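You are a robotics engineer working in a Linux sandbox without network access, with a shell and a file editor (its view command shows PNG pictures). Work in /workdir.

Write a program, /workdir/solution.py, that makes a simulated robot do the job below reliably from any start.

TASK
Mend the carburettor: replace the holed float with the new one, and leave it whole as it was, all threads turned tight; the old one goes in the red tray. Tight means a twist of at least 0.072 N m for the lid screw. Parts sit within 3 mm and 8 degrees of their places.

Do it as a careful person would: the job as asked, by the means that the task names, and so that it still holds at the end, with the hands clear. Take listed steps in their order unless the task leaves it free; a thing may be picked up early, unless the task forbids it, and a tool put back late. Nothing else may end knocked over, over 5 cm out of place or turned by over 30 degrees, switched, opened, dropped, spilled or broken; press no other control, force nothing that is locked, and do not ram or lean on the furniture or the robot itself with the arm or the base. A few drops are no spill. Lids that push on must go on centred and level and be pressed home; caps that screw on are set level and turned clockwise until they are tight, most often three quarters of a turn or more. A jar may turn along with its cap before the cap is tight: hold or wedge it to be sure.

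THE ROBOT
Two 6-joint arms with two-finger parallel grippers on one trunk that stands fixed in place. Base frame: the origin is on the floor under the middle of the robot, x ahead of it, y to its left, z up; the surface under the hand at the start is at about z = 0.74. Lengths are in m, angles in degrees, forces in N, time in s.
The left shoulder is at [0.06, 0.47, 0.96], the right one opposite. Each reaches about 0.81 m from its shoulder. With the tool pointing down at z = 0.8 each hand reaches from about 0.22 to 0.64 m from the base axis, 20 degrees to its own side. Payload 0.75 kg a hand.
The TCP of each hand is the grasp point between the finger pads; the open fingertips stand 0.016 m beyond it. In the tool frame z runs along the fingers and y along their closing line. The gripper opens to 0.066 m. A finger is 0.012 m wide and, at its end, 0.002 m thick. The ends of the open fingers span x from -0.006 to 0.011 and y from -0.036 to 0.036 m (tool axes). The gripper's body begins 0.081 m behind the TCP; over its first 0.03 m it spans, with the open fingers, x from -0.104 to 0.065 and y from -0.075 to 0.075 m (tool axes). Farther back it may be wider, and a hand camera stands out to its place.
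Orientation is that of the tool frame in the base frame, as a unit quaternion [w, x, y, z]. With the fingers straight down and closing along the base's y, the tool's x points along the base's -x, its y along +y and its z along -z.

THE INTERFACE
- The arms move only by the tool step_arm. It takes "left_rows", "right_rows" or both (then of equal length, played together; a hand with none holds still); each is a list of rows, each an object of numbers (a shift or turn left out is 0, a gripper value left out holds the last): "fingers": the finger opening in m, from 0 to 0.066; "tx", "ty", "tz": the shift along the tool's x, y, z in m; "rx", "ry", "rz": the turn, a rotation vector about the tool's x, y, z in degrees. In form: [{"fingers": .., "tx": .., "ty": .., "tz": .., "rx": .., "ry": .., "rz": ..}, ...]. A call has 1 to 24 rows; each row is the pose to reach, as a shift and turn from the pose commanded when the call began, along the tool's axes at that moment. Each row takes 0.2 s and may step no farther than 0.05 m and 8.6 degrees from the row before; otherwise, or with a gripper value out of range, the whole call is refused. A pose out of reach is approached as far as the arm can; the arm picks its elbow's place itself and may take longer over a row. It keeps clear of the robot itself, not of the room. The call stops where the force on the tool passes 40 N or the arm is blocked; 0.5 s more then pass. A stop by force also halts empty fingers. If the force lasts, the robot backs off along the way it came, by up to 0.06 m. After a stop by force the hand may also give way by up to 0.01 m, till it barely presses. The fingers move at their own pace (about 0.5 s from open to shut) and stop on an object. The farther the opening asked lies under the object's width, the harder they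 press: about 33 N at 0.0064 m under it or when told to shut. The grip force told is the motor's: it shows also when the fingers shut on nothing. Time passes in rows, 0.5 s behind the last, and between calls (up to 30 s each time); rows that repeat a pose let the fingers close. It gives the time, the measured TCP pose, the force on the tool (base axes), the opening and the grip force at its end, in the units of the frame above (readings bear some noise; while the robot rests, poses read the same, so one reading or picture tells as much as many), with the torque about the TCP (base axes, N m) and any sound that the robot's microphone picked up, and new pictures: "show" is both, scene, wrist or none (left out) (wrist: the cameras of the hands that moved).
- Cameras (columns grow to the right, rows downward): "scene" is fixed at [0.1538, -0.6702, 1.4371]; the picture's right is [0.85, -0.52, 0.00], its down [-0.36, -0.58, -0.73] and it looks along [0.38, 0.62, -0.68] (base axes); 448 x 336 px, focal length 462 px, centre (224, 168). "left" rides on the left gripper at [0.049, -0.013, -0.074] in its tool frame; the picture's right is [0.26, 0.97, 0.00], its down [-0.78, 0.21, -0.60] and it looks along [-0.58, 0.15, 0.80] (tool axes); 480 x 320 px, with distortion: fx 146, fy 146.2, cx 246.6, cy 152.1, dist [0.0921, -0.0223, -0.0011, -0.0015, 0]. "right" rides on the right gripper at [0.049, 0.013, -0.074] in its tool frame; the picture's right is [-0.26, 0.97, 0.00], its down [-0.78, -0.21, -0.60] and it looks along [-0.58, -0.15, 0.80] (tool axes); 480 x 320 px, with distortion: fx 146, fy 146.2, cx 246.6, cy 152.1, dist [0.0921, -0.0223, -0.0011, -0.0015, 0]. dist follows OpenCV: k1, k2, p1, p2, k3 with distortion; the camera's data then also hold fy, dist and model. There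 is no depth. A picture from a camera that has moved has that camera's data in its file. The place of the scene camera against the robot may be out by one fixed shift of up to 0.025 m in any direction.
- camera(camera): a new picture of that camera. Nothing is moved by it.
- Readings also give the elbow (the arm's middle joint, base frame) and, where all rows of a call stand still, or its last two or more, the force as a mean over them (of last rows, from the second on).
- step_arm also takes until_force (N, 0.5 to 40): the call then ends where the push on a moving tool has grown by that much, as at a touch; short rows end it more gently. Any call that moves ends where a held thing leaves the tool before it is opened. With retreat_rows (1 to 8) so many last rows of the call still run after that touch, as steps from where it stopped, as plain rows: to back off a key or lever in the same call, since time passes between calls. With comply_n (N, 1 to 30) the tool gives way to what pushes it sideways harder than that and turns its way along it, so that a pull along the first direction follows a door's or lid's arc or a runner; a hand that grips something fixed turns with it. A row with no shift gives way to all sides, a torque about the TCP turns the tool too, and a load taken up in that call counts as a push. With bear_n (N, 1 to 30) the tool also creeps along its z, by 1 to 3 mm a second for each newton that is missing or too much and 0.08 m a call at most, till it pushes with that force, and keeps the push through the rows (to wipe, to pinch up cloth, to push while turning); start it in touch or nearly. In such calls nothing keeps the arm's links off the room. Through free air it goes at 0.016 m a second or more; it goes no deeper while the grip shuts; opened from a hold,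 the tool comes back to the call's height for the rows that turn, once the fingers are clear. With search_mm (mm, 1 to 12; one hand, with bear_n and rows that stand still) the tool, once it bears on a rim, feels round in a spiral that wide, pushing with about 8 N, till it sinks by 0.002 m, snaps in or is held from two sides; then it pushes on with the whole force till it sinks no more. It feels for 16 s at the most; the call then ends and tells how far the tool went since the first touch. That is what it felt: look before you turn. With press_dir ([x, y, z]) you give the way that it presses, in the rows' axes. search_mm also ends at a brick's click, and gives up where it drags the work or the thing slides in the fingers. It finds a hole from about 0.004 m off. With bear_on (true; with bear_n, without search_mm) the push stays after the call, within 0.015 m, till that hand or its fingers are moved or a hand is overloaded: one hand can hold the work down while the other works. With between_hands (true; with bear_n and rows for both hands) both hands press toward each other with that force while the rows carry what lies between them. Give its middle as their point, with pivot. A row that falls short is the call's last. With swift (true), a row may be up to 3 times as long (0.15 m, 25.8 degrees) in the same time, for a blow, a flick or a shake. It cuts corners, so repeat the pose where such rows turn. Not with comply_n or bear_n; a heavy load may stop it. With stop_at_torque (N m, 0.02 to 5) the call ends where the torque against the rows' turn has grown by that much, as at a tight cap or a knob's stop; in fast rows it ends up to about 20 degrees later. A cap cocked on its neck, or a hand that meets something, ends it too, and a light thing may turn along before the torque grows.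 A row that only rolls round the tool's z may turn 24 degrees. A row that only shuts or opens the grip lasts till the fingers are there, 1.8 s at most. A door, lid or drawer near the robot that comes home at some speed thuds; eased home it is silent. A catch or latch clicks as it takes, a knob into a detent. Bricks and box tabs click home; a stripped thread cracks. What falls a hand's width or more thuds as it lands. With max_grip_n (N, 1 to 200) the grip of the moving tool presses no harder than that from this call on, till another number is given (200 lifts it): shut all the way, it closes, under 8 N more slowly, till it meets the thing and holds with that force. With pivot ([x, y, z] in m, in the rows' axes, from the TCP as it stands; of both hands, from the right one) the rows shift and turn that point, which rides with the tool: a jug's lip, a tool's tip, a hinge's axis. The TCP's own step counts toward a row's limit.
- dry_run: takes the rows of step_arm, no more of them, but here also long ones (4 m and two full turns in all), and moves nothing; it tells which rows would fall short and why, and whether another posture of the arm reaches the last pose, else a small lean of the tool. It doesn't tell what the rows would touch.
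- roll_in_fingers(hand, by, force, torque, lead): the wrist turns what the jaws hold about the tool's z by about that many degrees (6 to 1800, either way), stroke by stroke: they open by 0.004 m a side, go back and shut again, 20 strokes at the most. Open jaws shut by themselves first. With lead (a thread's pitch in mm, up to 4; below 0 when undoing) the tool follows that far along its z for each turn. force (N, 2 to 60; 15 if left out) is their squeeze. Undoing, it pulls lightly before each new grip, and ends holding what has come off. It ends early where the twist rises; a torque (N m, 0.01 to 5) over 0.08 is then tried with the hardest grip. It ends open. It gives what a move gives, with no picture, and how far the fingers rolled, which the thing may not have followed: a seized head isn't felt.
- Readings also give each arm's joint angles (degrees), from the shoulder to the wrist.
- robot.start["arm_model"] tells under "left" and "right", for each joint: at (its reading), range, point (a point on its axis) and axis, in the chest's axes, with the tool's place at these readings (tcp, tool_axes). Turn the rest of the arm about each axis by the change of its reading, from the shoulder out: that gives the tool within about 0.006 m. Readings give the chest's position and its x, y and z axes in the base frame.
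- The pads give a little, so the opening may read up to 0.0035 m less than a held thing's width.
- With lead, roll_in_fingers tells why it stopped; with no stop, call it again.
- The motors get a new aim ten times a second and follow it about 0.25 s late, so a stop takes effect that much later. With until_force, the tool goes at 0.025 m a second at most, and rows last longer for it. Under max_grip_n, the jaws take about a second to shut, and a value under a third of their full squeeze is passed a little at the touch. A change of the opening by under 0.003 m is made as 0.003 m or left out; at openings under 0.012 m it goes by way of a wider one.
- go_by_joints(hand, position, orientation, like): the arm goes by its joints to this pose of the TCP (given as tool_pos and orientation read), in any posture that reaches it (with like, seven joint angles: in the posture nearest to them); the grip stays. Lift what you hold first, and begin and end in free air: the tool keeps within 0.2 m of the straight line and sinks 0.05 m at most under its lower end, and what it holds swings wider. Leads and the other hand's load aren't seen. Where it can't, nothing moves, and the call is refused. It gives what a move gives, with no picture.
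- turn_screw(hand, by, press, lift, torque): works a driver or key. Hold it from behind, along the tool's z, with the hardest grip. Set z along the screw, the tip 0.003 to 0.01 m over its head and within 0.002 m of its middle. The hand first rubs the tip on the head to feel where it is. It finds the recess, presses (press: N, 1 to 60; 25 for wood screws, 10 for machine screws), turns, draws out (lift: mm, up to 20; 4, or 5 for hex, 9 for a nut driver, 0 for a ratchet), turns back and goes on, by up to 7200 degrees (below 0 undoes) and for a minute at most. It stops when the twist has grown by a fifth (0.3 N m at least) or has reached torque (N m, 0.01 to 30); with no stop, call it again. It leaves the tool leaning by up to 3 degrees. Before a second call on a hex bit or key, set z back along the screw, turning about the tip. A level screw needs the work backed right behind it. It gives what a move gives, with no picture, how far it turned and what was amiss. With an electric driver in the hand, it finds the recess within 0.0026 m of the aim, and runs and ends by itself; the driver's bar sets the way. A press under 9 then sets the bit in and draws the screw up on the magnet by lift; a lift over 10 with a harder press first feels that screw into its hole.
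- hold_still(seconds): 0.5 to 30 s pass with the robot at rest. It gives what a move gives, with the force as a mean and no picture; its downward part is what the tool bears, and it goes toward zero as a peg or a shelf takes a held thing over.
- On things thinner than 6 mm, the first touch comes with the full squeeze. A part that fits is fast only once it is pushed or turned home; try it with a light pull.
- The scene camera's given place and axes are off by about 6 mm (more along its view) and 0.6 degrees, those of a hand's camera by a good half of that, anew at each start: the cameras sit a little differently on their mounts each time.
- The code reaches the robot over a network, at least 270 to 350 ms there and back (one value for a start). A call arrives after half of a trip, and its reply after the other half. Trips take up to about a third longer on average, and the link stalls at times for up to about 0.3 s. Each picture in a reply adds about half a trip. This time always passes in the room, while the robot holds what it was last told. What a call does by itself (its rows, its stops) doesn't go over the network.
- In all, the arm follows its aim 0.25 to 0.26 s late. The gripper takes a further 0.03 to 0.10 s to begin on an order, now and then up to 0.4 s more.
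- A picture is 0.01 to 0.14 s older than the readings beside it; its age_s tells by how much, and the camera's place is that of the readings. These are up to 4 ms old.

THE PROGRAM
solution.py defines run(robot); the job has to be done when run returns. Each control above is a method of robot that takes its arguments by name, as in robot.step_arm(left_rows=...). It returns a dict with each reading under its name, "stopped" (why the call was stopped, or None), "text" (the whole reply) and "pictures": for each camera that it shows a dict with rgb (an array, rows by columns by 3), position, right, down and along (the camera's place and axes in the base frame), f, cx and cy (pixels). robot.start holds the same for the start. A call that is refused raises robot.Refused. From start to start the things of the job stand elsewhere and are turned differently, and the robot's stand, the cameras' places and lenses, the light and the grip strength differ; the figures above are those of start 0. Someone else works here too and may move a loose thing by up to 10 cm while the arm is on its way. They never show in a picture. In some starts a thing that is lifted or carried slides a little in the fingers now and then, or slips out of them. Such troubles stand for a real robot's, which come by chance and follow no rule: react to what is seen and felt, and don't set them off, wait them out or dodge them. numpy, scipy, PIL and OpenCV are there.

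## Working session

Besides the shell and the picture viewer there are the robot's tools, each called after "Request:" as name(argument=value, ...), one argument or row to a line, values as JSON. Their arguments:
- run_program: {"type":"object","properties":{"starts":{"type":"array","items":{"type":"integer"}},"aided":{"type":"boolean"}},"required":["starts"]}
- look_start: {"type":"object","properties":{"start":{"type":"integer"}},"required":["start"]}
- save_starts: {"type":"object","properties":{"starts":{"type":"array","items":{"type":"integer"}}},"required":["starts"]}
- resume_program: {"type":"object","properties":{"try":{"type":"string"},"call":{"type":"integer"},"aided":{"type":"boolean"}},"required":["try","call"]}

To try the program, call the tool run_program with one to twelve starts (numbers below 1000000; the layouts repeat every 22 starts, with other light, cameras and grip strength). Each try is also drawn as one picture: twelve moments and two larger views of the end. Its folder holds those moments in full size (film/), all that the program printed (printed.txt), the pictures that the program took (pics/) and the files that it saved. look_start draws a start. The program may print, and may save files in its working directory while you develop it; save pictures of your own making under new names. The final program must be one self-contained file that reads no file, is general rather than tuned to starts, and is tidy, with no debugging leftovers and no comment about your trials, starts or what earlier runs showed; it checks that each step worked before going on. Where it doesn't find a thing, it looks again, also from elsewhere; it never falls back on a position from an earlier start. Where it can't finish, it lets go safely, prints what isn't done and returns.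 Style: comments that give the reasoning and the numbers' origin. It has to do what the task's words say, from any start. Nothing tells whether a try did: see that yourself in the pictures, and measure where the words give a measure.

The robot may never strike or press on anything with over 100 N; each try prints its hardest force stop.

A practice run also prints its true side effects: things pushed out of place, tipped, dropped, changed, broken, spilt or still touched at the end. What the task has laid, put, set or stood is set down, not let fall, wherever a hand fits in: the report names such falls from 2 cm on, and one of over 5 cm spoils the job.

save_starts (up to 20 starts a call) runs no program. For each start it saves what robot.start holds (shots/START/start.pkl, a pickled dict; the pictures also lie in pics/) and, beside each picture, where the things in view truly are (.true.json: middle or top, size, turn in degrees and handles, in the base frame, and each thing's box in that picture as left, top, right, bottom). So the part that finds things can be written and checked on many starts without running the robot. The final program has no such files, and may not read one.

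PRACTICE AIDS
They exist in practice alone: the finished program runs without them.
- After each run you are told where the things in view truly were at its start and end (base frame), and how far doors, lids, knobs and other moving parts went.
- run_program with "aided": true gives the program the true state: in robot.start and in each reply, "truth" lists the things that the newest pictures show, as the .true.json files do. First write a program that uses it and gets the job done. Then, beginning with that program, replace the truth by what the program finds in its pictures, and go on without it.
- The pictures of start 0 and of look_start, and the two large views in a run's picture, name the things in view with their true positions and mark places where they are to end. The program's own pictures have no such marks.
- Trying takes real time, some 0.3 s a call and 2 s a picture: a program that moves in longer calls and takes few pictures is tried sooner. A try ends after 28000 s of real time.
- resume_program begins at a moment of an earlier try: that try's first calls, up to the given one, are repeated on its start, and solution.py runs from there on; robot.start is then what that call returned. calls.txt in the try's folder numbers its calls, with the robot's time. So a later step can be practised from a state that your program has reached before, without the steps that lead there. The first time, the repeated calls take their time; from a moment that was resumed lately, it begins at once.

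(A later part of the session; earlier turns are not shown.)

Request:
run_program(
  starts=[88,92,93,94,95,97,99,100,101,102,103,105],
  aided=true,
)

```text
start 88: the program ran to its end; ended at 1219 s after 518 calls; force stops 0; side effects: none; picture: runs/088_start88/film.png
truly, at the start (base frame, m): new float middle [0.333, -0.094, 0.766], turned -22.0 degrees; float chamber lid middle [0.433, -0.14, 0.821], turned -90.0 degrees; lid screw middle [0.433, -0.109, 0.806], turned -90.0 degrees; lid screw middle [0.433, -0.171, 0.806], turned -90.0 degrees; red tray top [0.479, 0.006, 0.744], turned -81.0 degrees; red tray middle [0.479, 0.006, 0.751], turned 99.0 degrees; cross screwdriver middle [0.312, -0.281, 0.755], turned 67.0 degrees; carburettor leaflet middle [0.652, -0.155, 0.873], turned -89.0 degrees; screw block middle [0.494, -0.257, 0.746], turned -110.0 degrees; finned head middle [0.348, -0.5, 0.755], turned -90.0 degrees
truly, at the end (base frame, m): new float middle [0.435, -0.139, 0.795], turned -34.0 degrees; float chamber lid middle [0.433, -0.14, 0.821], turned -91.0 degrees; lid screw middle [0.433, -0.109, 0.806], turned 93.0 degrees; lid screw middle [0.433, -0.171, 0.806], turned 130.0 degrees; holed float middle [0.479, 0.006, 0.77], turned -84.0 degrees; red tray top [0.479, 0.006, 0.744], turned -81.0 degrees; cross screwdriver middle [0.312, -0.281, 0.755], turned 67.0 degrees; finned head middle [0.348, -0.5, 0.755], turned -90.0 degrees; head nut middle [0.276, -0.61, 0.754], turned -90.0 degrees; brass washer middle [0.328, -0.61, 0.757], turned -90.0 degrees; head nut middle [0.276, -0.657, 0.754], turned -90.0 degrees; new barrel middle [0.506, -0.515, 0.778], turned -90.0 degrees; brass washer middle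 [0.328, -0.657, 0.757], turned -90.0 degrees; screw block middle [0.494, -0.257, 0.746], turned -111.0 degrees; head nut middle [0.276, -0.704, 0.754], turned -90.0 degrees; brass washer middle [0.328, -0.704, 0.757], turned -90.0 degrees
514 DONE

start 92: the program ran to its end; ended at 1197 s after 531 calls; force stops 0; side effects: none; picture: runs/088_start92/film.png
truly, at the start (base frame, m): new float middle [0.483, -0.065, 0.766], turned -107.0 degrees; float chamber lid middle [0.483, -0.19, 0.821], turned -90.0 degrees; red tray top [0.344, -0.039, 0.744], turned 70.0 degrees; red tray middle [0.344, -0.039, 0.751], turned -110.0 degrees; cross screwdriver middle [0.358, -0.304, 0.755], turned 51.0 degrees; screw block middle [0.547, -0.358, 0.746], turned -103.0 degrees; finned head middle [0.398, -0.55, 0.755], turned -90.0 degrees
truly, at the end (base frame, m): new float middle [0.483, -0.19, 0.795], turned -130.0 degrees; holed float middle [0.348, -0.035, 0.77], turned -67.0 degrees; red tray top [0.344, -0.039, 0.744], turned 70.0 degrees; cross screwdriver middle [0.358, -0.304, 0.755], turned 51.0 degrees; finned head middle [0.398, -0.55, 0.755], turned -90.0 degrees; head nut middle [0.326, -0.66, 0.754], turned -90.0 degrees; screw block middle [0.548, -0.358, 0.746], turned -104.0 degrees; brass washer middle [0.378, -0.66, 0.757], turned -90.0 degrees; head nut middle [0.326, -0.707, 0.754], turned -90.0 degrees; new barrel middle [0.556, -0.565, 0.778], turned -90.0 degrees; brass washer middle [0.378, -0.707, 0.757], turned -90.0 degrees; red tray middle [0.344, -0.039, 0.751], turned -110.0 degrees
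247 !! None stopped in row 5 (right hand): the held thing left the tool; the commanded pose is now the measured one
247 Trying again: the lid slipped out of the fingers.
350 !! None stopped in row 8 (right hand): the held thing left the tool; the commanded pose is now the measured one
350 Trying again: the right screw slipped out of the fingers.
527 DONE

start 93: the program ran to its end; ended at 1508 s after 607 calls; force stops 0; side effects: none; picture: runs/088_start93/film.png
truly, at the start (base frame, m): new float middle [0.546, -0.057, 0.766], turned -163.0 degrees; float chamber lid middle [0.533, -0.19, 0.821], turned -90.0 degrees; red tray top [0.409, -0.036, 0.744], turned 84.0 degrees; red tray middle [0.409, -0.036, 0.751], turned -96.0 degrees; cross screwdriver middle [0.428, -0.334, 0.755], turned 59.0 degrees; screw block middle [0.572, -0.328, 0.746], turned -108.0 degrees
truly, at the end (base frame, m): new float middle [0.534, -0.189, 0.795], turned -172.0 degrees; float chamber lid middle [0.533, -0.19, 0.821], turned -92.0 degrees; holed float middle [0.41, -0.034, 0.77], turned -70.0 degrees; red tray top [0.409, -0.036, 0.744], turned 84.0 degrees; cross screwdriver middle [0.428, -0.334, 0.755], turned 59.0 degrees; finned head middle [0.448, -0.55, 0.755], turned -90.0 degrees; head nut middle [0.376, -0.66, 0.754], turned -90.0 degrees; screw block middle [0.572, -0.327, 0.746], turned -109.0 degrees; head nut middle [0.376, -0.707, 0.754], turned -90.0 degrees
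263 !! None stopped in row 10 (right hand): the held thing left the tool; the commanded pose is now the measured one
263 Trying again: the lid slipped out of the fingers.
603 DONE

start 94: the program ran to its end; ended at 1802 s after 668 calls; force stops 0; side effects: none; picture: runs/088_start94/film.png
truly, at the start (base frame, m): new float middle [0.519, 0.017, 0.766], turned -140.0 degrees; float chamber lid middle [0.483, -0.19, 0.821], turned -90.0 degrees; red tray top [0.4, -0.051, 0.744], turned -120.0 degrees; cross screwdriver middle [0.337, -0.268, 0.755], turned 58.0 degrees; red tray middle [0.4, -0.051, 0.751], turned 60.0 degrees; screw block middle [0.488, -0.352, 0.746], turned -100.0 degrees; carburettor leaflet middle [0.716, -0.191, 0.873], turned -81.0 degrees; finned head middle [0.398, -0.55, 0.755], turned -90.0 degrees
truly, at the end (base frame, m): new float middle [0.485, -0.19, 0.795], turned -158.0 degrees; float chamber lid middle [0.483, -0.19, 0.821], turned -91.0 degrees; holed float middle [0.4, -0.052, 0.77], turned -73.0 degrees; red tray top [0.4, -0.051, 0.744], turned -120.0 degrees; cross screwdriver middle [0.337, -0.268, 0.755], turned 58.0 degrees; finned head middle [0.398, -0.55, 0.755], turned -90.0 degrees; screw block middle [0.489, -0.353, 0.746], turned -100.0 degrees; head nut middle [0.326, -0.66, 0.754], turned -90.0 degrees; brass washer middle [0.378, -0.66, 0.757], turned -90.0 degrees; head nut middle [0.326, -0.707, 0.754], turned -90.0 degrees; brass washer middle [0.378, -0.707, 0.757], turned -90.0 degrees; red tray middle [0.4, -0.051, 0.751], turned 60.0 degrees
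664 DONE

start 95: the program ran to its end; ended at 1709 s after 681 calls; force stops 0; side effects: none; picture: runs/088_start95/film.png
truly, at the start (base frame, m): new float middle [0.617, 0.058, 0.766], turned 25.0 degrees; float chamber lid middle [0.483, -0.09, 0.821], turned -90.0 degrees; red tray top [0.366, 0.057, 0.744], turned 88.0 degrees; red tray middle [0.366, 0.057, 0.751], turned -92.0 degrees; cross screwdriver middle [0.374, -0.161, 0.755], turned 83.0 degrees; screw block middle [0.526, -0.196, 0.746], turned -84.0 degrees
truly, at the end (base frame, m): new float middle [0.483, -0.089, 0.795], turned -23.0 degrees; float chamber lid middle [0.483, -0.09, 0.821], turned -91.0 degrees; holed float middle [0.368, 0.061, 0.77], turned -72.0 degrees; red tray top [0.366, 0.057, 0.744], turned 88.0 degrees; finned head middle [0.398, -0.45, 0.755], turned -90.0 degrees; head nut middle [0.326, -0.56, 0.754], turned -90.0 degrees; head nut middle [0.326, -0.607, 0.754], turned -90.0 degrees; cross screwdriver middle [0.374, -0.161, 0.755], turned 83.0 degrees; brass washer middle [0.378, -0.607, 0.757], turned -90.0 degrees; head nut middle [0.326, -0.654, 0.754], turned -90.0 degrees; brass washer middle [0.378, -0.654, 0.757], turned -90.0 degrees; new barrel middle [0.556, -0.465, 0.778], turned -90.0 degrees; head nut middle [0.326, -0.701, 0.754], turned -90.0 degrees; small parts board middle [0.353, -0.685, 0.751], turned -90.0 degrees; brass washer middle [0.378, -0.701, 0.757], turned -90.0 degrees; screw block middle [0.527, -0.195, 0.746], turned -85.0 degrees
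294 Trying again: the left hand cannot reach that far.
677 DONE

start 97: the program ran to its end; ended at 1190 s after 523 calls; force stops 0; side effects: none; picture: runs/088_start97/film.png
truly, at the start (base frame, m): new float middle [0.572, -0.024, 0.766], turned 83.0 degrees; float chamber lid middle [0.533, -0.19, 0.821], turned -90.0 degrees; red tray top [0.475, -0.029, 0.744], turned -103.0 degrees; red tray middle [0.475, -0.029, 0.751], turned 77.0 degrees; cross screwdriver middle [0.422, -0.289, 0.755], turned 73.0 degrees; screw block middle [0.607, -0.324, 0.746], turned -87.0 degrees; finned head middle [0.448, -0.55, 0.755], turned -90.0 degrees
truly, at the end (base frame, m): new float middle [0.535, -0.19, 0.795], turned 72.0 degrees; float chamber lid middle [0.533, -0.19, 0.821], turned -89.0 degrees; holed float middle [0.481, -0.02, 0.77], turned -73.0 degrees; red tray top [0.475, -0.029, 0.744], turned -103.0 degrees; cross screwdriver middle [0.422, -0.289, 0.755], turned 73.0 degrees; head nut middle [0.376, -0.66, 0.754], turned -90.0 degrees; head nut middle [0.376, -0.707, 0.754], turned -90.0 degrees
519 DONE

start 99: the program ran to its end; ended at 1492 s after 587 calls; force stops 0; side effects: none; picture: runs/088_start99/film.png
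truly, at the start (base frame, m): new float middle [0.317, -0.062, 0.766], turned -46.0 degrees; float chamber lid middle [0.433, -0.09, 0.821], turned -90.0 degrees; lid screw middle [0.433, -0.059, 0.806], turned -90.0 degrees; lid screw middle [0.433, -0.121, 0.806], turned -90.0 degrees; red tray top [0.417, 0.066, 0.744], turned 55.0 degrees; cross screwdriver middle [0.32, -0.229, 0.755], turned 58.0 degrees; screw block middle [0.453, -0.25, 0.746], turned -63.0 degrees; red tray middle [0.417, 0.066, 0.751], turned -125.0 degrees; finned head middle [0.348, -0.45, 0.755], turned -90.0 degrees; new barrel middle [0.506, -0.465, 0.778], turned -90.0 degrees; carburettor leaflet middle [0.697, -0.111, 0.873], turned -84.0 degrees; brass washer middle [0.328, -0.56, 0.757], turned -90.0 degrees; head nut middle [0.276, -0.56, 0.754], turned -90.0 degrees
truly, at the end (base frame, m): new float middle [0.433, -0.09, 0.795], turned -58.0 degrees; float chamber lid middle [0.433, -0.09, 0.821], turned -92.0 degrees; lid screw middle [0.433, -0.059, 0.806], turned -77.0 degrees; lid screw middle [0.433, -0.121, 0.806], turned 168.0 degrees; holed float middle [0.42, 0.07, 0.77], turned -80.0 degrees; red tray top [0.417, 0.066, 0.744], turned 55.0 degrees; finned head middle [0.348, -0.45, 0.755], turned -90.0 degrees; cross screwdriver middle [0.32, -0.229, 0.755], turned 58.0 degrees; head nut middle [0.276, -0.56, 0.754], turned -90.0 degrees; brass washer middle [0.328, -0.56, 0.757], turned -90.0 degrees; head nut middle [0.276, -0.607, 0.754], turned -90.0 degrees; brass washer middle [0.328, -0.607, 0.757], turned -90.0 degrees; new barrel middle [0.506, -0.465, 0.778], turned -90.0 degrees; screw block middle [0.452, -0.25, 0.746], turned -62.0 degrees; head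 nut middle [0.276, -0.654, 0.754], turned -90.0 degrees; brass washer middle [0.328, -0.654, 0.757], turned -90.0 degrees
583 DONE

start 100: the program ran to its end; ended at 1649 s after 679 calls; force stops 0; side effects: none; picture: runs/088_start100/film.png
truly, at the start (base frame, m): new float middle [0.529, 0.043, 0.766], turned 55.0 degrees; float chamber lid middle [0.433, -0.09, 0.821], turned -90.0 degrees; lid screw middle [0.433, -0.121, 0.806], turned -90.0 degrees; red tray top [0.383, 0.063, 0.744], turned 168.0 degrees; red tray middle [0.383, 0.063, 0.751], turned -12.0 degrees; cross screwdriver middle [0.321, -0.212, 0.755], turned 67.0 degrees; screw block middle [0.521, -0.232, 0.746], turned -67.0 degrees; finned head middle [0.348, -0.45, 0.755], turned -90.0 degrees; new barrel middle [0.506, -0.465, 0.778], turned -90.0 degrees; carburettor leaflet middle [0.694, -0.087, 0.873], turned -87.0 degrees; brass washer middle [0.328, -0.56, 0.757], turned -90.0 degrees; head nut middle [0.276, -0.56, 0.754], turned -90.0 degrees; new piston middle [0.433, -0.575, 0.762], turned -90.0 degrees
truly, at the end (base frame, m): new float middle [0.434, -0.089, 0.795], turned 45.0 degrees; float chamber lid middle [0.433, -0.09, 0.821], turned -91.0 degrees; lid screw middle [0.433, -0.059, 0.806], turned 26.0 degrees; holed float middle [0.386, 0.067, 0.77], turned -76.0 degrees; red tray top [0.383, 0.063, 0.744], turned 168.0 degrees; finned head middle [0.348, -0.45, 0.755], turned -90.0 degrees; cross screwdriver middle [0.321, -0.212, 0.755], turned 67.0 degrees; head nut middle [0.276, -0.56, 0.754], turned -90.0 degrees; brass washer middle [0.328, -0.56, 0.757], turned -90.0 degrees; head nut middle [0.276, -0.607, 0.754],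 turned -90.0 degrees; brass washer middle [0.328, -0.607, 0.757], turned -90.0 degrees; new barrel middle [0.506, -0.465, 0.778], turned -90.0 degrees; new piston middle [0.433, -0.575, 0.762], turned -90.0 degrees; head nut middle [0.276, -0.654, 0.754], turned -90.0 degrees; brass washer middle [0.328, -0.654, 0.757], turned -90.0 degrees; screw block middle [0.523, -0.232, 0.746], turned -69.0 degrees
272 Trying again: the new float does not show in the chamber.
395 !! None stopped in row 5 (right hand): the held thing left the tool; the commanded pose is now the measured one
395 Trying again: the left screw slipped out of the fingers.
675 DONE

start 101: the program ran to its end; ended at 1519 s after 599 calls; force stops 0; side effects: none; picture: runs/088_start101/film.png
truly, at the start (base frame, m): new float middle [0.371, -0.114, 0.766], turned 22.0 degrees; float chamber lid middle [0.483, -0.14, 0.821], turned -90.0 degrees; red tray top [0.476, 0.03, 0.744], turned 91.0 degrees; cross screwdriver middle [0.357, -0.294, 0.755], turned 60.0 degrees; screw block middle [0.504, -0.308, 0.746], turned -92.0 degrees; red tray middle [0.476, 0.03, 0.751], turned -89.0 degrees; finned head middle [0.398, -0.5, 0.755], turned -90.0 degrees; new barrel middle [0.556, -0.515, 0.778], turned -90.0 degrees; brass washer middle [0.378, -0.61, 0.757], turned -90.0 degrees; head nut middle [0.326, -0.61, 0.754], turned -90.0 degrees; new piston middle [0.483, -0.625, 0.762], turned -90.0 degrees; carburettor leaflet middle [0.706, -0.132, 0.873], turned -85.0 degrees; brass washer middle [0.378, -0.657, 0.757], turned -90.0 degrees; head nut middle [0.326, -0.657, 0.754], turned -90.0 degrees
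truly, at the end (base frame, m): new float middle [0.485, -0.14, 0.795], turned 11.0 degrees; float chamber lid middle [0.483, -0.14, 0.821], turned -91.0 degrees; holed float middle [0.476, 0.032, 0.77], turned -78.0 degrees; red tray top [0.476, 0.03, 0.744], turned 91.0 degrees; cross screwdriver middle [0.357, -0.294, 0.755], turned 60.0 degrees; finned head middle [0.398, -0.5, 0.755], turned -90.0 degrees; head nut middle [0.326, -0.61, 0.754], turned -90.0 degrees; brass washer middle [0.378, -0.61, 0.757], turned -90.0 degrees; screw block middle [0.504, -0.307, 0.746], turned -90.0 degrees; head nut middle [0.326, -0.657, 0.754], turned -90.0 degrees; brass washer middle [0.378, -0.657, 0.757], turned -90.0 degrees; new barrel middle [0.556, -0.515, 0.778], turned -90.0 degrees; head nut middle [0.326, -0.704, 0.754], turned -90.0 degrees; brass washer middle [0.378, -0.704, 0.757], turned -90.0 degrees
206 !! None stopped in row 13 (right hand): the held thing left the tool; the commanded pose is now the measured one
206 Trying again: the lid slipped out of the fingers.
595 DONE

start 102: the program ran to its end; ended at 1571 s after 598 calls; force stops 0; side effects: none; picture: runs/088_start102/film.png
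truly, at the start (base frame, m): new float middle [0.429, 0.112, 0.766], turned -40.0 degrees; float chamber lid middle [0.433, -0.09, 0.821], turned -90.0 degrees; lid screw middle [0.433, -0.121, 0.806], turned -90.0 degrees; red tray top [0.296, 0.039, 0.744], turned 89.0 degrees; red tray middle [0.296, 0.039, 0.751], turned -91.0 degrees; cross screwdriver middle [0.343, -0.249, 0.755], turned 83.0 degrees; screw block middle [0.445, -0.28, 0.746], turned -72.0 degrees; carburettor leaflet middle [0.644, -0.131, 0.873], turned -94.0 degrees; finned head middle [0.348, -0.45, 0.755], turned -90.0 degrees
truly, at the end (base frame, m): new float middle [0.433, -0.089, 0.795], turned -90.0 degrees; float chamber lid middle [0.433, -0.09, 0.821], turned -91.0 degrees; holed float middle [0.3, 0.041, 0.77], turned -70.0 degrees; red tray top [0.296, 0.039, 0.744], turned 89.0 degrees; finned head middle [0.348, -0.45, 0.755], turned -90.0 degrees; cross screwdriver middle [0.343, -0.249, 0.755], turned 83.0 degrees; head nut middle [0.276, -0.56, 0.754], turned -90.0 degrees; brass washer middle [0.328, -0.56, 0.757], turned -90.0 degrees; screw block middle [0.445, -0.279, 0.746], turned -72.0 degrees; head nut middle [0.276, -0.607, 0.754], turned -90.0 degrees; brass washer middle [0.328, -0.607, 0.757], turned -90.0 degrees; new barrel middle [0.506, -0.465, 0.778], turned -90.0 degrees; new piston middle [0.433, -0.575, 0.762], turned -90.0 degrees; head nut middle [0.276, -0.654, 0.754], turned -90.0 degrees; brass washer middle [0.328, -0.654, 0.757], turned -90.0 degrees; small parts board middle [0.303, -0.685, 0.751], turned -90.0 degrees
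594 DONE

start 103: the program ran to its end; ended at 1120 s after 499 calls; force stops 0; side effects: none; picture: runs/088_start103/film.png
truly, at the start (base frame, m): new float middle [0.531, 0.012, 0.766], turned 96.0 degrees; float chamber lid middle [0.483, -0.19, 0.821], turned -90.0 degrees; red tray top [0.414, -0.041, 0.744], turned -149.0 degrees; red tray middle [0.414, -0.041, 0.751], turned 31.0 degrees; cross screwdriver middle [0.422, -0.351, 0.755], turned 54.0 degrees; screw block middle [0.535, -0.324, 0.746], turned -96.0 degrees; finned head middle [0.398, -0.55, 0.755], turned -90.0 degrees; carburettor leaflet middle [0.693, -0.199, 0.873], turned -86.0 degrees
truly, at the end (base frame, m): new float middle [0.484, -0.191, 0.795], turned 83.0 degrees; float chamber lid middle [0.483, -0.19, 0.821], turned -91.0 degrees; holed float middle [0.415, -0.035, 0.77], turned -73.0 degrees; red tray top [0.415, -0.041, 0.744], turned -149.0 degrees; cross screwdriver middle [0.422, -0.351, 0.755], turned 54.0 degrees; finned head middle [0.398, -0.55, 0.755], turned -90.0 degrees; head nut middle [0.326, -0.66, 0.754], turned -90.0 degrees; screw block middle [0.536, -0.325, 0.746], turned -96.0 degrees; head nut middle [0.326, -0.707, 0.754], turned -90.0 degrees; brass washer middle [0.378, -0.707, 0.757], turned -90.0 degrees; new barrel middle [0.556, -0.565, 0.778], turned -90.0 degrees
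495 DONE

start 105: the program ran to its end; ended at 1300 s after 550 calls; force stops 0; side effects: none; picture: runs/088_start105/film.png
truly, at the start (base frame, m): new float middle [0.53, 0.008, 0.766], turned 40.0 degrees; float chamber lid middle [0.483, -0.14, 0.821], turned -90.0 degrees; red tray top [0.365, -0.055, 0.744], turned -109.0 degrees; red tray middle [0.365, -0.055, 0.751], turned 71.0 degrees; cross screwdriver middle [0.35, -0.277, 0.755], turned 64.0 degrees; screw block middle [0.487, -0.254, 0.746], turned -111.0 degrees
truly, at the end (base frame, m): new float middle [0.484, -0.14, 0.795], turned -8.0 degrees; float chamber lid middle [0.483, -0.14, 0.821], turned -89.0 degrees; holed float middle [0.368, -0.056, 0.77], turned -77.0 degrees; red tray top [0.365, -0.055, 0.744], turned -109.0 degrees; cross screwdriver middle [0.35, -0.277, 0.755], turned 64.0 degrees; finned head middle [0.398, -0.5, 0.755], turned -90.0 degrees; head nut middle [0.326, -0.61, 0.754], turned -90.0 degrees; brass washer middle [0.378, -0.61, 0.757], turned -90.0 degrees; screw block middle [0.488, -0.253, 0.746], turned -110.0 degrees; head nut middle [0.326, -0.657, 0.754], turned -90.0 degrees; brass washer middle [0.378, -0.657, 0.757], turned -90.0 degrees; new barrel middle [0.556, -0.515, 0.778], turned -90.0 degrees; head nut middle [0.326, -0.704, 0.754], turned -90.0 degrees; brass washer middle [0.378, -0.704, 0.757], turned -90.0 degrees; red tray middle [0.365, -0.055, 0.751], turned 71.0 degrees; small parts board middle [0.353, -0.735, 0.751], turned -90.0 degrees
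546 DONE
```

```bash
cd /workdir; for s in 92 100; do echo "#### $s"; grep -B9 -A9 'screw slipped' runs/088_start$s/log.txt | cut -c1-160; done; echo "#### 95"; grep -B8 -A8 'cannot reach' runs/088_start95/log.txt | cut -c1-160; echo "#### 100";  grep -B7 -A16 'does not show' runs/088_start100/log.txt | cut -c1-160
```

```text
#### 92
 339    716   lowered 4.9
 344    725   lid check True -0.1 ] true y-90 t0 
 347    730   look r [ -1.1 -26.7 106.5] yaw 90 lean 2.7 99/99 True corr [0.2 0.1 0.2] 0.1
 347    730   hold [ 4.4  0.  13.4] right screw est [ -0.2 -31.   88.6] y76 t3 ERR [-0.2 -1.   1.6] true y-104 t3
 348    733   down to z 65.0 off [ 0.2 -0.3  0.1] fz 1.3 elbow 82
 348    733   lowered -1.9
 349    735   down to z 61.0 off [ 0.3 -0.3  3.8] fz 8.9 elbow 82
 349    735   lowered 1.8
 350    738   !! None stopped in row 8 (right hand): the held thing left the tool; the commanded pose is now the measured one
 350    738  PRINT Trying again: the right screw slipped out of the fingers.
 350    738  > free_hand
 356    747  look r [  0.1 -28.2 101.7] yaw 90 lean 2.8 103/104 True corr [-0.  -0.3 -0.1] 0.1
 356    747  lift 3.2 expected 3.5 right screw est [  0.  -31.   69.5] y0 t0 ERR [ 0.   0.  -0.5] true y-121 t0
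 356    747  ===== 9 tighten the right screw
 360    753  look r [  0.5 -27.3 102.1] yaw 90 lean 2.8 101/105 True corr [0.2 0.2 0.1] 0.1
 360    753  lift 3.2 expected 3.2 right screw est [  0.  -31.   69.5] y0 t0 ERR [ 0.   0.  -0.5] true y-121 t0
 360    753  > wind right right screw -1 17
 361    756   down to z 70.7 off [0.  0.1 0.3] fz 0.5 elbow 82
 361    756   lowered -1.7
#### 100
 386    863   lowered 1.9
 389    868   lid check True 0.7 ] true y-89 t0 
 392    873   look r [ -2.8  35.7 108.4] yaw 90 lean 2.6 177/179 True corr [0.2 0.3 0.1] 0.2
 392    873   hold [ 5.2  0.  13.9] left screw est [-2.  30.9 90. ] y-68 t3 ERR [-0.  -0.1  2. ] true y26 t3
 393    876   down to z 65.0 off [ 1.3 -0.1  0.2] fz -0.3 elbow 57
 393    876   lowered -1.8
 394    878   down to z 61.0 off [1.1 0.3 4. ] fz 8.8 elbow 57
 394    878   lowered 2.0
 395    880   !! None stopped in row 5 (right hand): the held thing left the tool; the commanded pose is now the measured one
 395    880  PRINT Trying again: the left screw slipped out of the fingers.
 395    880  > free_hand
 401    889  look r [ -0.6  32.3 100.4] yaw 90 lean 2.3 171/175 True corr [-0.1  0.  -0.3] 0.2
 401    889  lift 4.8 expected 3.5 left screw est [ 0.  31.  71.1] y0 t0 ERR [0.  0.  1.1] true y30 t0
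 401    889  ===== 8 put the right screw back
 401    889  > fetch right right screw
 405    897   look r [  79.3 -122.4   82. ] yaw 90 lean 7.4 27/28 True corr [-0.3  0.1  0.1] 0.1
 405    897   spot True screw block est [  87.4 -142.8    5.9] y-68 t0 ERR [-0.6 -0.8 -0.1] true y-67 t0
 407    899   look r [  79.7 -123.8   45.4] yaw 90 lean 3.1 44/46 True corr [ 0.1 -0.1 -0. ] 0.1
 407    899   spot True screw block est [  87.4 -143.1    5.8] y-68 t0 ERR [-0.6 -1.1 -0.2] true y-67 t0
#### 95
 281    639     look l [-10.3  51.4 175. ] yaw -102 lean 24.3 132/145 True corr [-0.4 -0.6  1.5] 0.2
 283    643     look l [ -4.5  55.7 149.6] yaw -53 lean 23.4 140/154 True corr [-0.   0.7 -0.7] 0.4
 286    648     look l [-22.2  73.8 189.5] yaw -13 lean 21.1 127/139 True corr [0.2 0.2 0.5] 0.1
 289    653    look l [131.1 149.6 124.6] yaw -38 lean 34.5 41/49 True corr [-0.5  0.4  0. ] 0.2
 289    653    spot True new float est [134.8 147.1  26. ] y37 t0 ERR [ 0.8 -0.9  0. ] true y25 t0
 291    657    look l [131.8 147.2  78.4] yaw -38 lean 32.9 38/45 True corr [-0.1 -0.7 -0.2] 0.0
 291    657    spot True new float est [134.5 147.7  26.1] y36 t0 ERR [ 0.5 -0.3  0.1] true y25 t0
 294    664    grip 0.0106 27.3 [133.6 148.1  48.5] yaw -38 lean 27.8 [3.1 0.  7.9]
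 294    664  PRINT Trying again: the left hand cannot reach that far.
 294    664  > free_hand
 295    666   > set_aside left
 295    666    free [ -5. 190.   0.]
 298    672    look l [ -7.6 193.1 160.7] yaw -43 lean 27.8 81/94 True corr [-0.9 -0.5 -0.2] 0.3
 298    672    free [ -5. 190.   0.]
 298    672    > set_down left  -42.749906647256125
 300    676     look l [-10.8 194.9  64.7] yaw -43 lean 30.4 0/0 False corr [0. 0. 0.] 0.0
 301    679     down to z -2.0 off [-2.   0.6  3.5] fz 4.5 elbow 91
#### 100
 264    622   hold True [ 7.  -0.   6.6] new float est [ -1.8   2.  104.5] y26 t3 ERR [-1.8  3.  -0.5] true y46 t9
 265    626   down to z 58.0 off [0.  0.1 1.7] fz 0.3 elbow 22
 265    626   lowered -0.3
 266    630   down to z 28.0 off [ 0.1 -0.1  3.5] fz 7.8 elbow 26
 266    630   lowered 1.5
 266    630   > release left
 272    641  look l [ -0.2 -32.9 146.9] yaw -90 lean 32.0 101/113 True corr [ 0.5 -0.1 -0.4] 0.2
 272    641  PRINT Trying again: the new float does not show in the chamber.
 272    641  > free_hand
 274    645  > search left new float
 276    648   look l [-19.   51.6 218.1] yaw -57 lean 22.1 107/144 True corr [ 0.2 -0.2  0. ] 0.2
 276    648   spot True new float est [ 0.  0. 56.] y0 t0 ERR [1. 2. 1.] true y45 t0
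 279    652   look l [-11.5  37.7 153.5] yaw -57 lean 18.8 130/153 True corr [ 0.  -0.   0.2] 0.0
 279    652   spot True new float est [ 0.  0. 56.] y0 t0 ERR [1. 2. 1.] true y45 t0
 279    652  > pick right new float 0
 279    652   > park left
 285    668   look r [  0.5   0.2 154.4] yaw 46 lean 7.2 173/177 True corr [ 0.3  0.1 -0.1] 0.2
 285    668   spot True new float est [ 0.  0. 56.] y0 t0 ERR [1. 2. 1.] true y45 t0
 287    671   look r [  0.3  -0.4 106.8] yaw 46 lean 5.1 182/189 True corr [ 0.2 -0.4  0.1] 0.1
 287    671   spot True new float est [ 0.  0. 56.] y0 t0 ERR [1. 2. 1.] true y45 t0
 290    678   grip 0.0105 29.5 [ 0.7  1.7 80.7] yaw 46 lean 0.1 [ 1.8  0.  10.7]
 291    681  > fit_in right  0.034 46.06488531259042
 293    683   look r [ -2.5  -0.9 145.4] yaw 46 lean 6.6 154/157 True corr [ 0.1  0.2 -0.1] 0.1
 293    683   hold True [ 3.1  0.1 10.5] new float est [ -2.2  -2.1 120.7] y-0 t6 ERR [-0.2 -0.1  0.7] true y45 t7
```

```bash
cd /workdir && for s in 92 93 101; do echo "#### $s"; grep -B4 -A30 'lid slipped' runs/088_start$s/log.txt | grep -v ' look ' | cut -c1-150 | head -22; done
```

```text
#### 92
 242    531   spot True lid est [ -27.1 -130.4   20.8] y2 t0 ERR [-1.1  0.6 -0.2] true y-89 t0
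 245    537   grip 0.0224 32.8 [ -27.8 -128.1   31. ] yaw 92 lean 0.1 [ 2.4  0.  10.3]
 246    540  > fit_in right  0.004 
 247    543   !! None stopped in row 5 (right hand): the held thing left the tool; the commanded pose is now the measured one
 247    543  PRINT Trying again: the lid slipped out of the fingers.
 247    543  > free_hand
 249    546  > search right lid
 251    550   spot False lid
 253    553   spot False lid
 255    558   spot False lid
 257    562   spot True lid est [ -82.3 -135.2   20.4] y1 t5 ERR [ 0.7 -3.2 -0.6] true y-90 t0
 260    568   spot True lid est [ -83.5 -131.1   20.2] y0 t4 ERR [-0.5  0.9 -0.8] true y-90 t0
 260    568  > pick right lid 0
 264    576   spot True lid est [ -83.5 -131.3   20.5] y0 t4 ERR [-0.5  0.7 -0.5] true y-90 t0
 266    580   spot True lid est [ -83.6 -130.6   20.8] y0 t4 ERR [-0.6  1.4 -0.2] true y-90 t0
 269    587   grip 0.0224 32.8 [ -83.1 -128.2   32. ] yaw 90 lean 0.3 [ 2.4  0.  11.2]
 270    590  > fit_in right  0.004 
 274    597   hold True [ 2.8 -0.  10.4] lid est [ -1.8  -0.4 118.2] y-0 t6 ERR [0.2 0.6 2.2] true y-89 t8
 276    600   hold True [ 3.   0.1 10.5] lid est [ 0.8  0.2 98.4] y0 t3 ERR [-0.2  1.2  0.4] true y-90 t5
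 277    603   down to z 58.0 off [-0.1  0.7  2.6] fz 0.5 elbow 78
 277    603   lowered 0.6
 277    603   > release right
#### 93
 259    576   spot True lid est [-120.3    3.9   20.8] y1 t0 ERR [-0.3  0.9 -0.2] true y-90 t0
 262    583   grip 0.0227 26.1 [-120.3    4.5   31.7] yaw 91 lean 0.1 [ 0.6  0.  10.9]
 263    586   !! None stopped in row 10 (right hand): the held thing left the tool; the commanded pose is now the measured one
 263    586  PRINT Trying again: the lid slipped out of the fingers.
 263    586  > free_hand
 265    590  > search right lid
 268    595   spot False lid
 270    599   spot False lid
 272    604   spot False lid
 274    608   spot True lid est [-112.9    1.6   20.5] y-9 t3 ERR [ 0.1  0.6 -0.5] true y-99 t0
 277    613   spot True lid est [-113.2    2.2   20.3] y-9 t3 ERR [-0.2  1.2 -0.7] true y-99 t0
 277    613  > pick right lid 0
 281    621   spot True lid est [-113.3    2.2   20.4] y-10 t3 ERR [-0.3  1.2 -0.6] true y-99 t0
 283    625   spot True lid est [-112.7    2.4   20.8] y-10 t3 ERR [ 0.3  1.4 -0.2] true y-99 t0
 286    632   grip 0.0227 26.1 [-112.1    5.6   32.3] yaw 81 lean 0.1 [ 3.3  0.  11.6]
 287    635  > fit_in right  0.004 
 291    642   hold True [ 3.8 -0.1 11.3] lid est [ -0.9   0.5 117.5] y0 t7 ERR [ 0.1  0.5 -0.5] true y-90 t7
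 293    645   hold True [ 4.1 -0.1 11.2] lid est [-1.3 -0.4 99.1] y0 t3 ERR [-0.3  0.6  0.1] true y-90 t4
 294    648   down to z 58.0 off [0.5 0.4 5.5] fz 5.7 elbow 59
 295    650   down to z 56.0 off [0.4 0.5 7.3] fz 8.9 elbow 59
 295    650   lowered 3.3
 298    654   hold True [ 4.  -0.1 11.3] lid est [ -1.9   1.4 115.9] y0 t6 ERR [ 0.1  0.4 -0.1] true y-90 t7
#### 101
 205    487    grip 0.0224 25.9 [-0.   1.5 92.8] yaw 90 lean 0.1 [ 1.5  0.  11.8]
 206    490    !! None stopped in row 13 (right hand): the held thing left the tool; the commanded pose is now the measured one
 206    490  PRINT Trying again: the lid slipped out of the fingers.
 206    490  > free_hand
 208    494  > move_aside lid 
 208    494   > search right lid
 211    499    spot True lid est [-0.1  0.  81.7] y-7 t1 ERR [-0.1  0.   0.7] true y-98 t0
 213    502    spot True lid est [-0.5  0.3 82. ] y-7 t2 ERR [-0.5  0.3  1. ] true y-98 t0
 213    502   free [ -45. -130.    4.]
 213    502   > pick right lid 
 216    508    spot True lid est [-0.2 -0.4 81.9] y-5 t2 ERR [-0.2 -0.4  0.9] true y-98 t0
 218    512    spot True lid est [ 0.5  0.6 81.6] y-7 t2 ERR [0.5 0.6 0.6] true y-98 t0
 221    519    grip 0.0224 26.4 [-0.1  1.6 92.1] yaw 83 lean 0.2 [ 0.9 -0.  10.6]
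 222    523   > set_aside right 
 222    523    free [ -45. -130.    4.]
 226    529    free [ -55. -150.    4.]
 226    529    > set_down right  90.0
 229    536     down to z -2.0 off [ 0.1 -0.1  3. ] fz 6.8 elbow 106
 229    536     lowered 1.0
 230    538     > release right
 232    541  ===== 4 put the holed float in the red tray
 232    541  > pick right holed float 20
```

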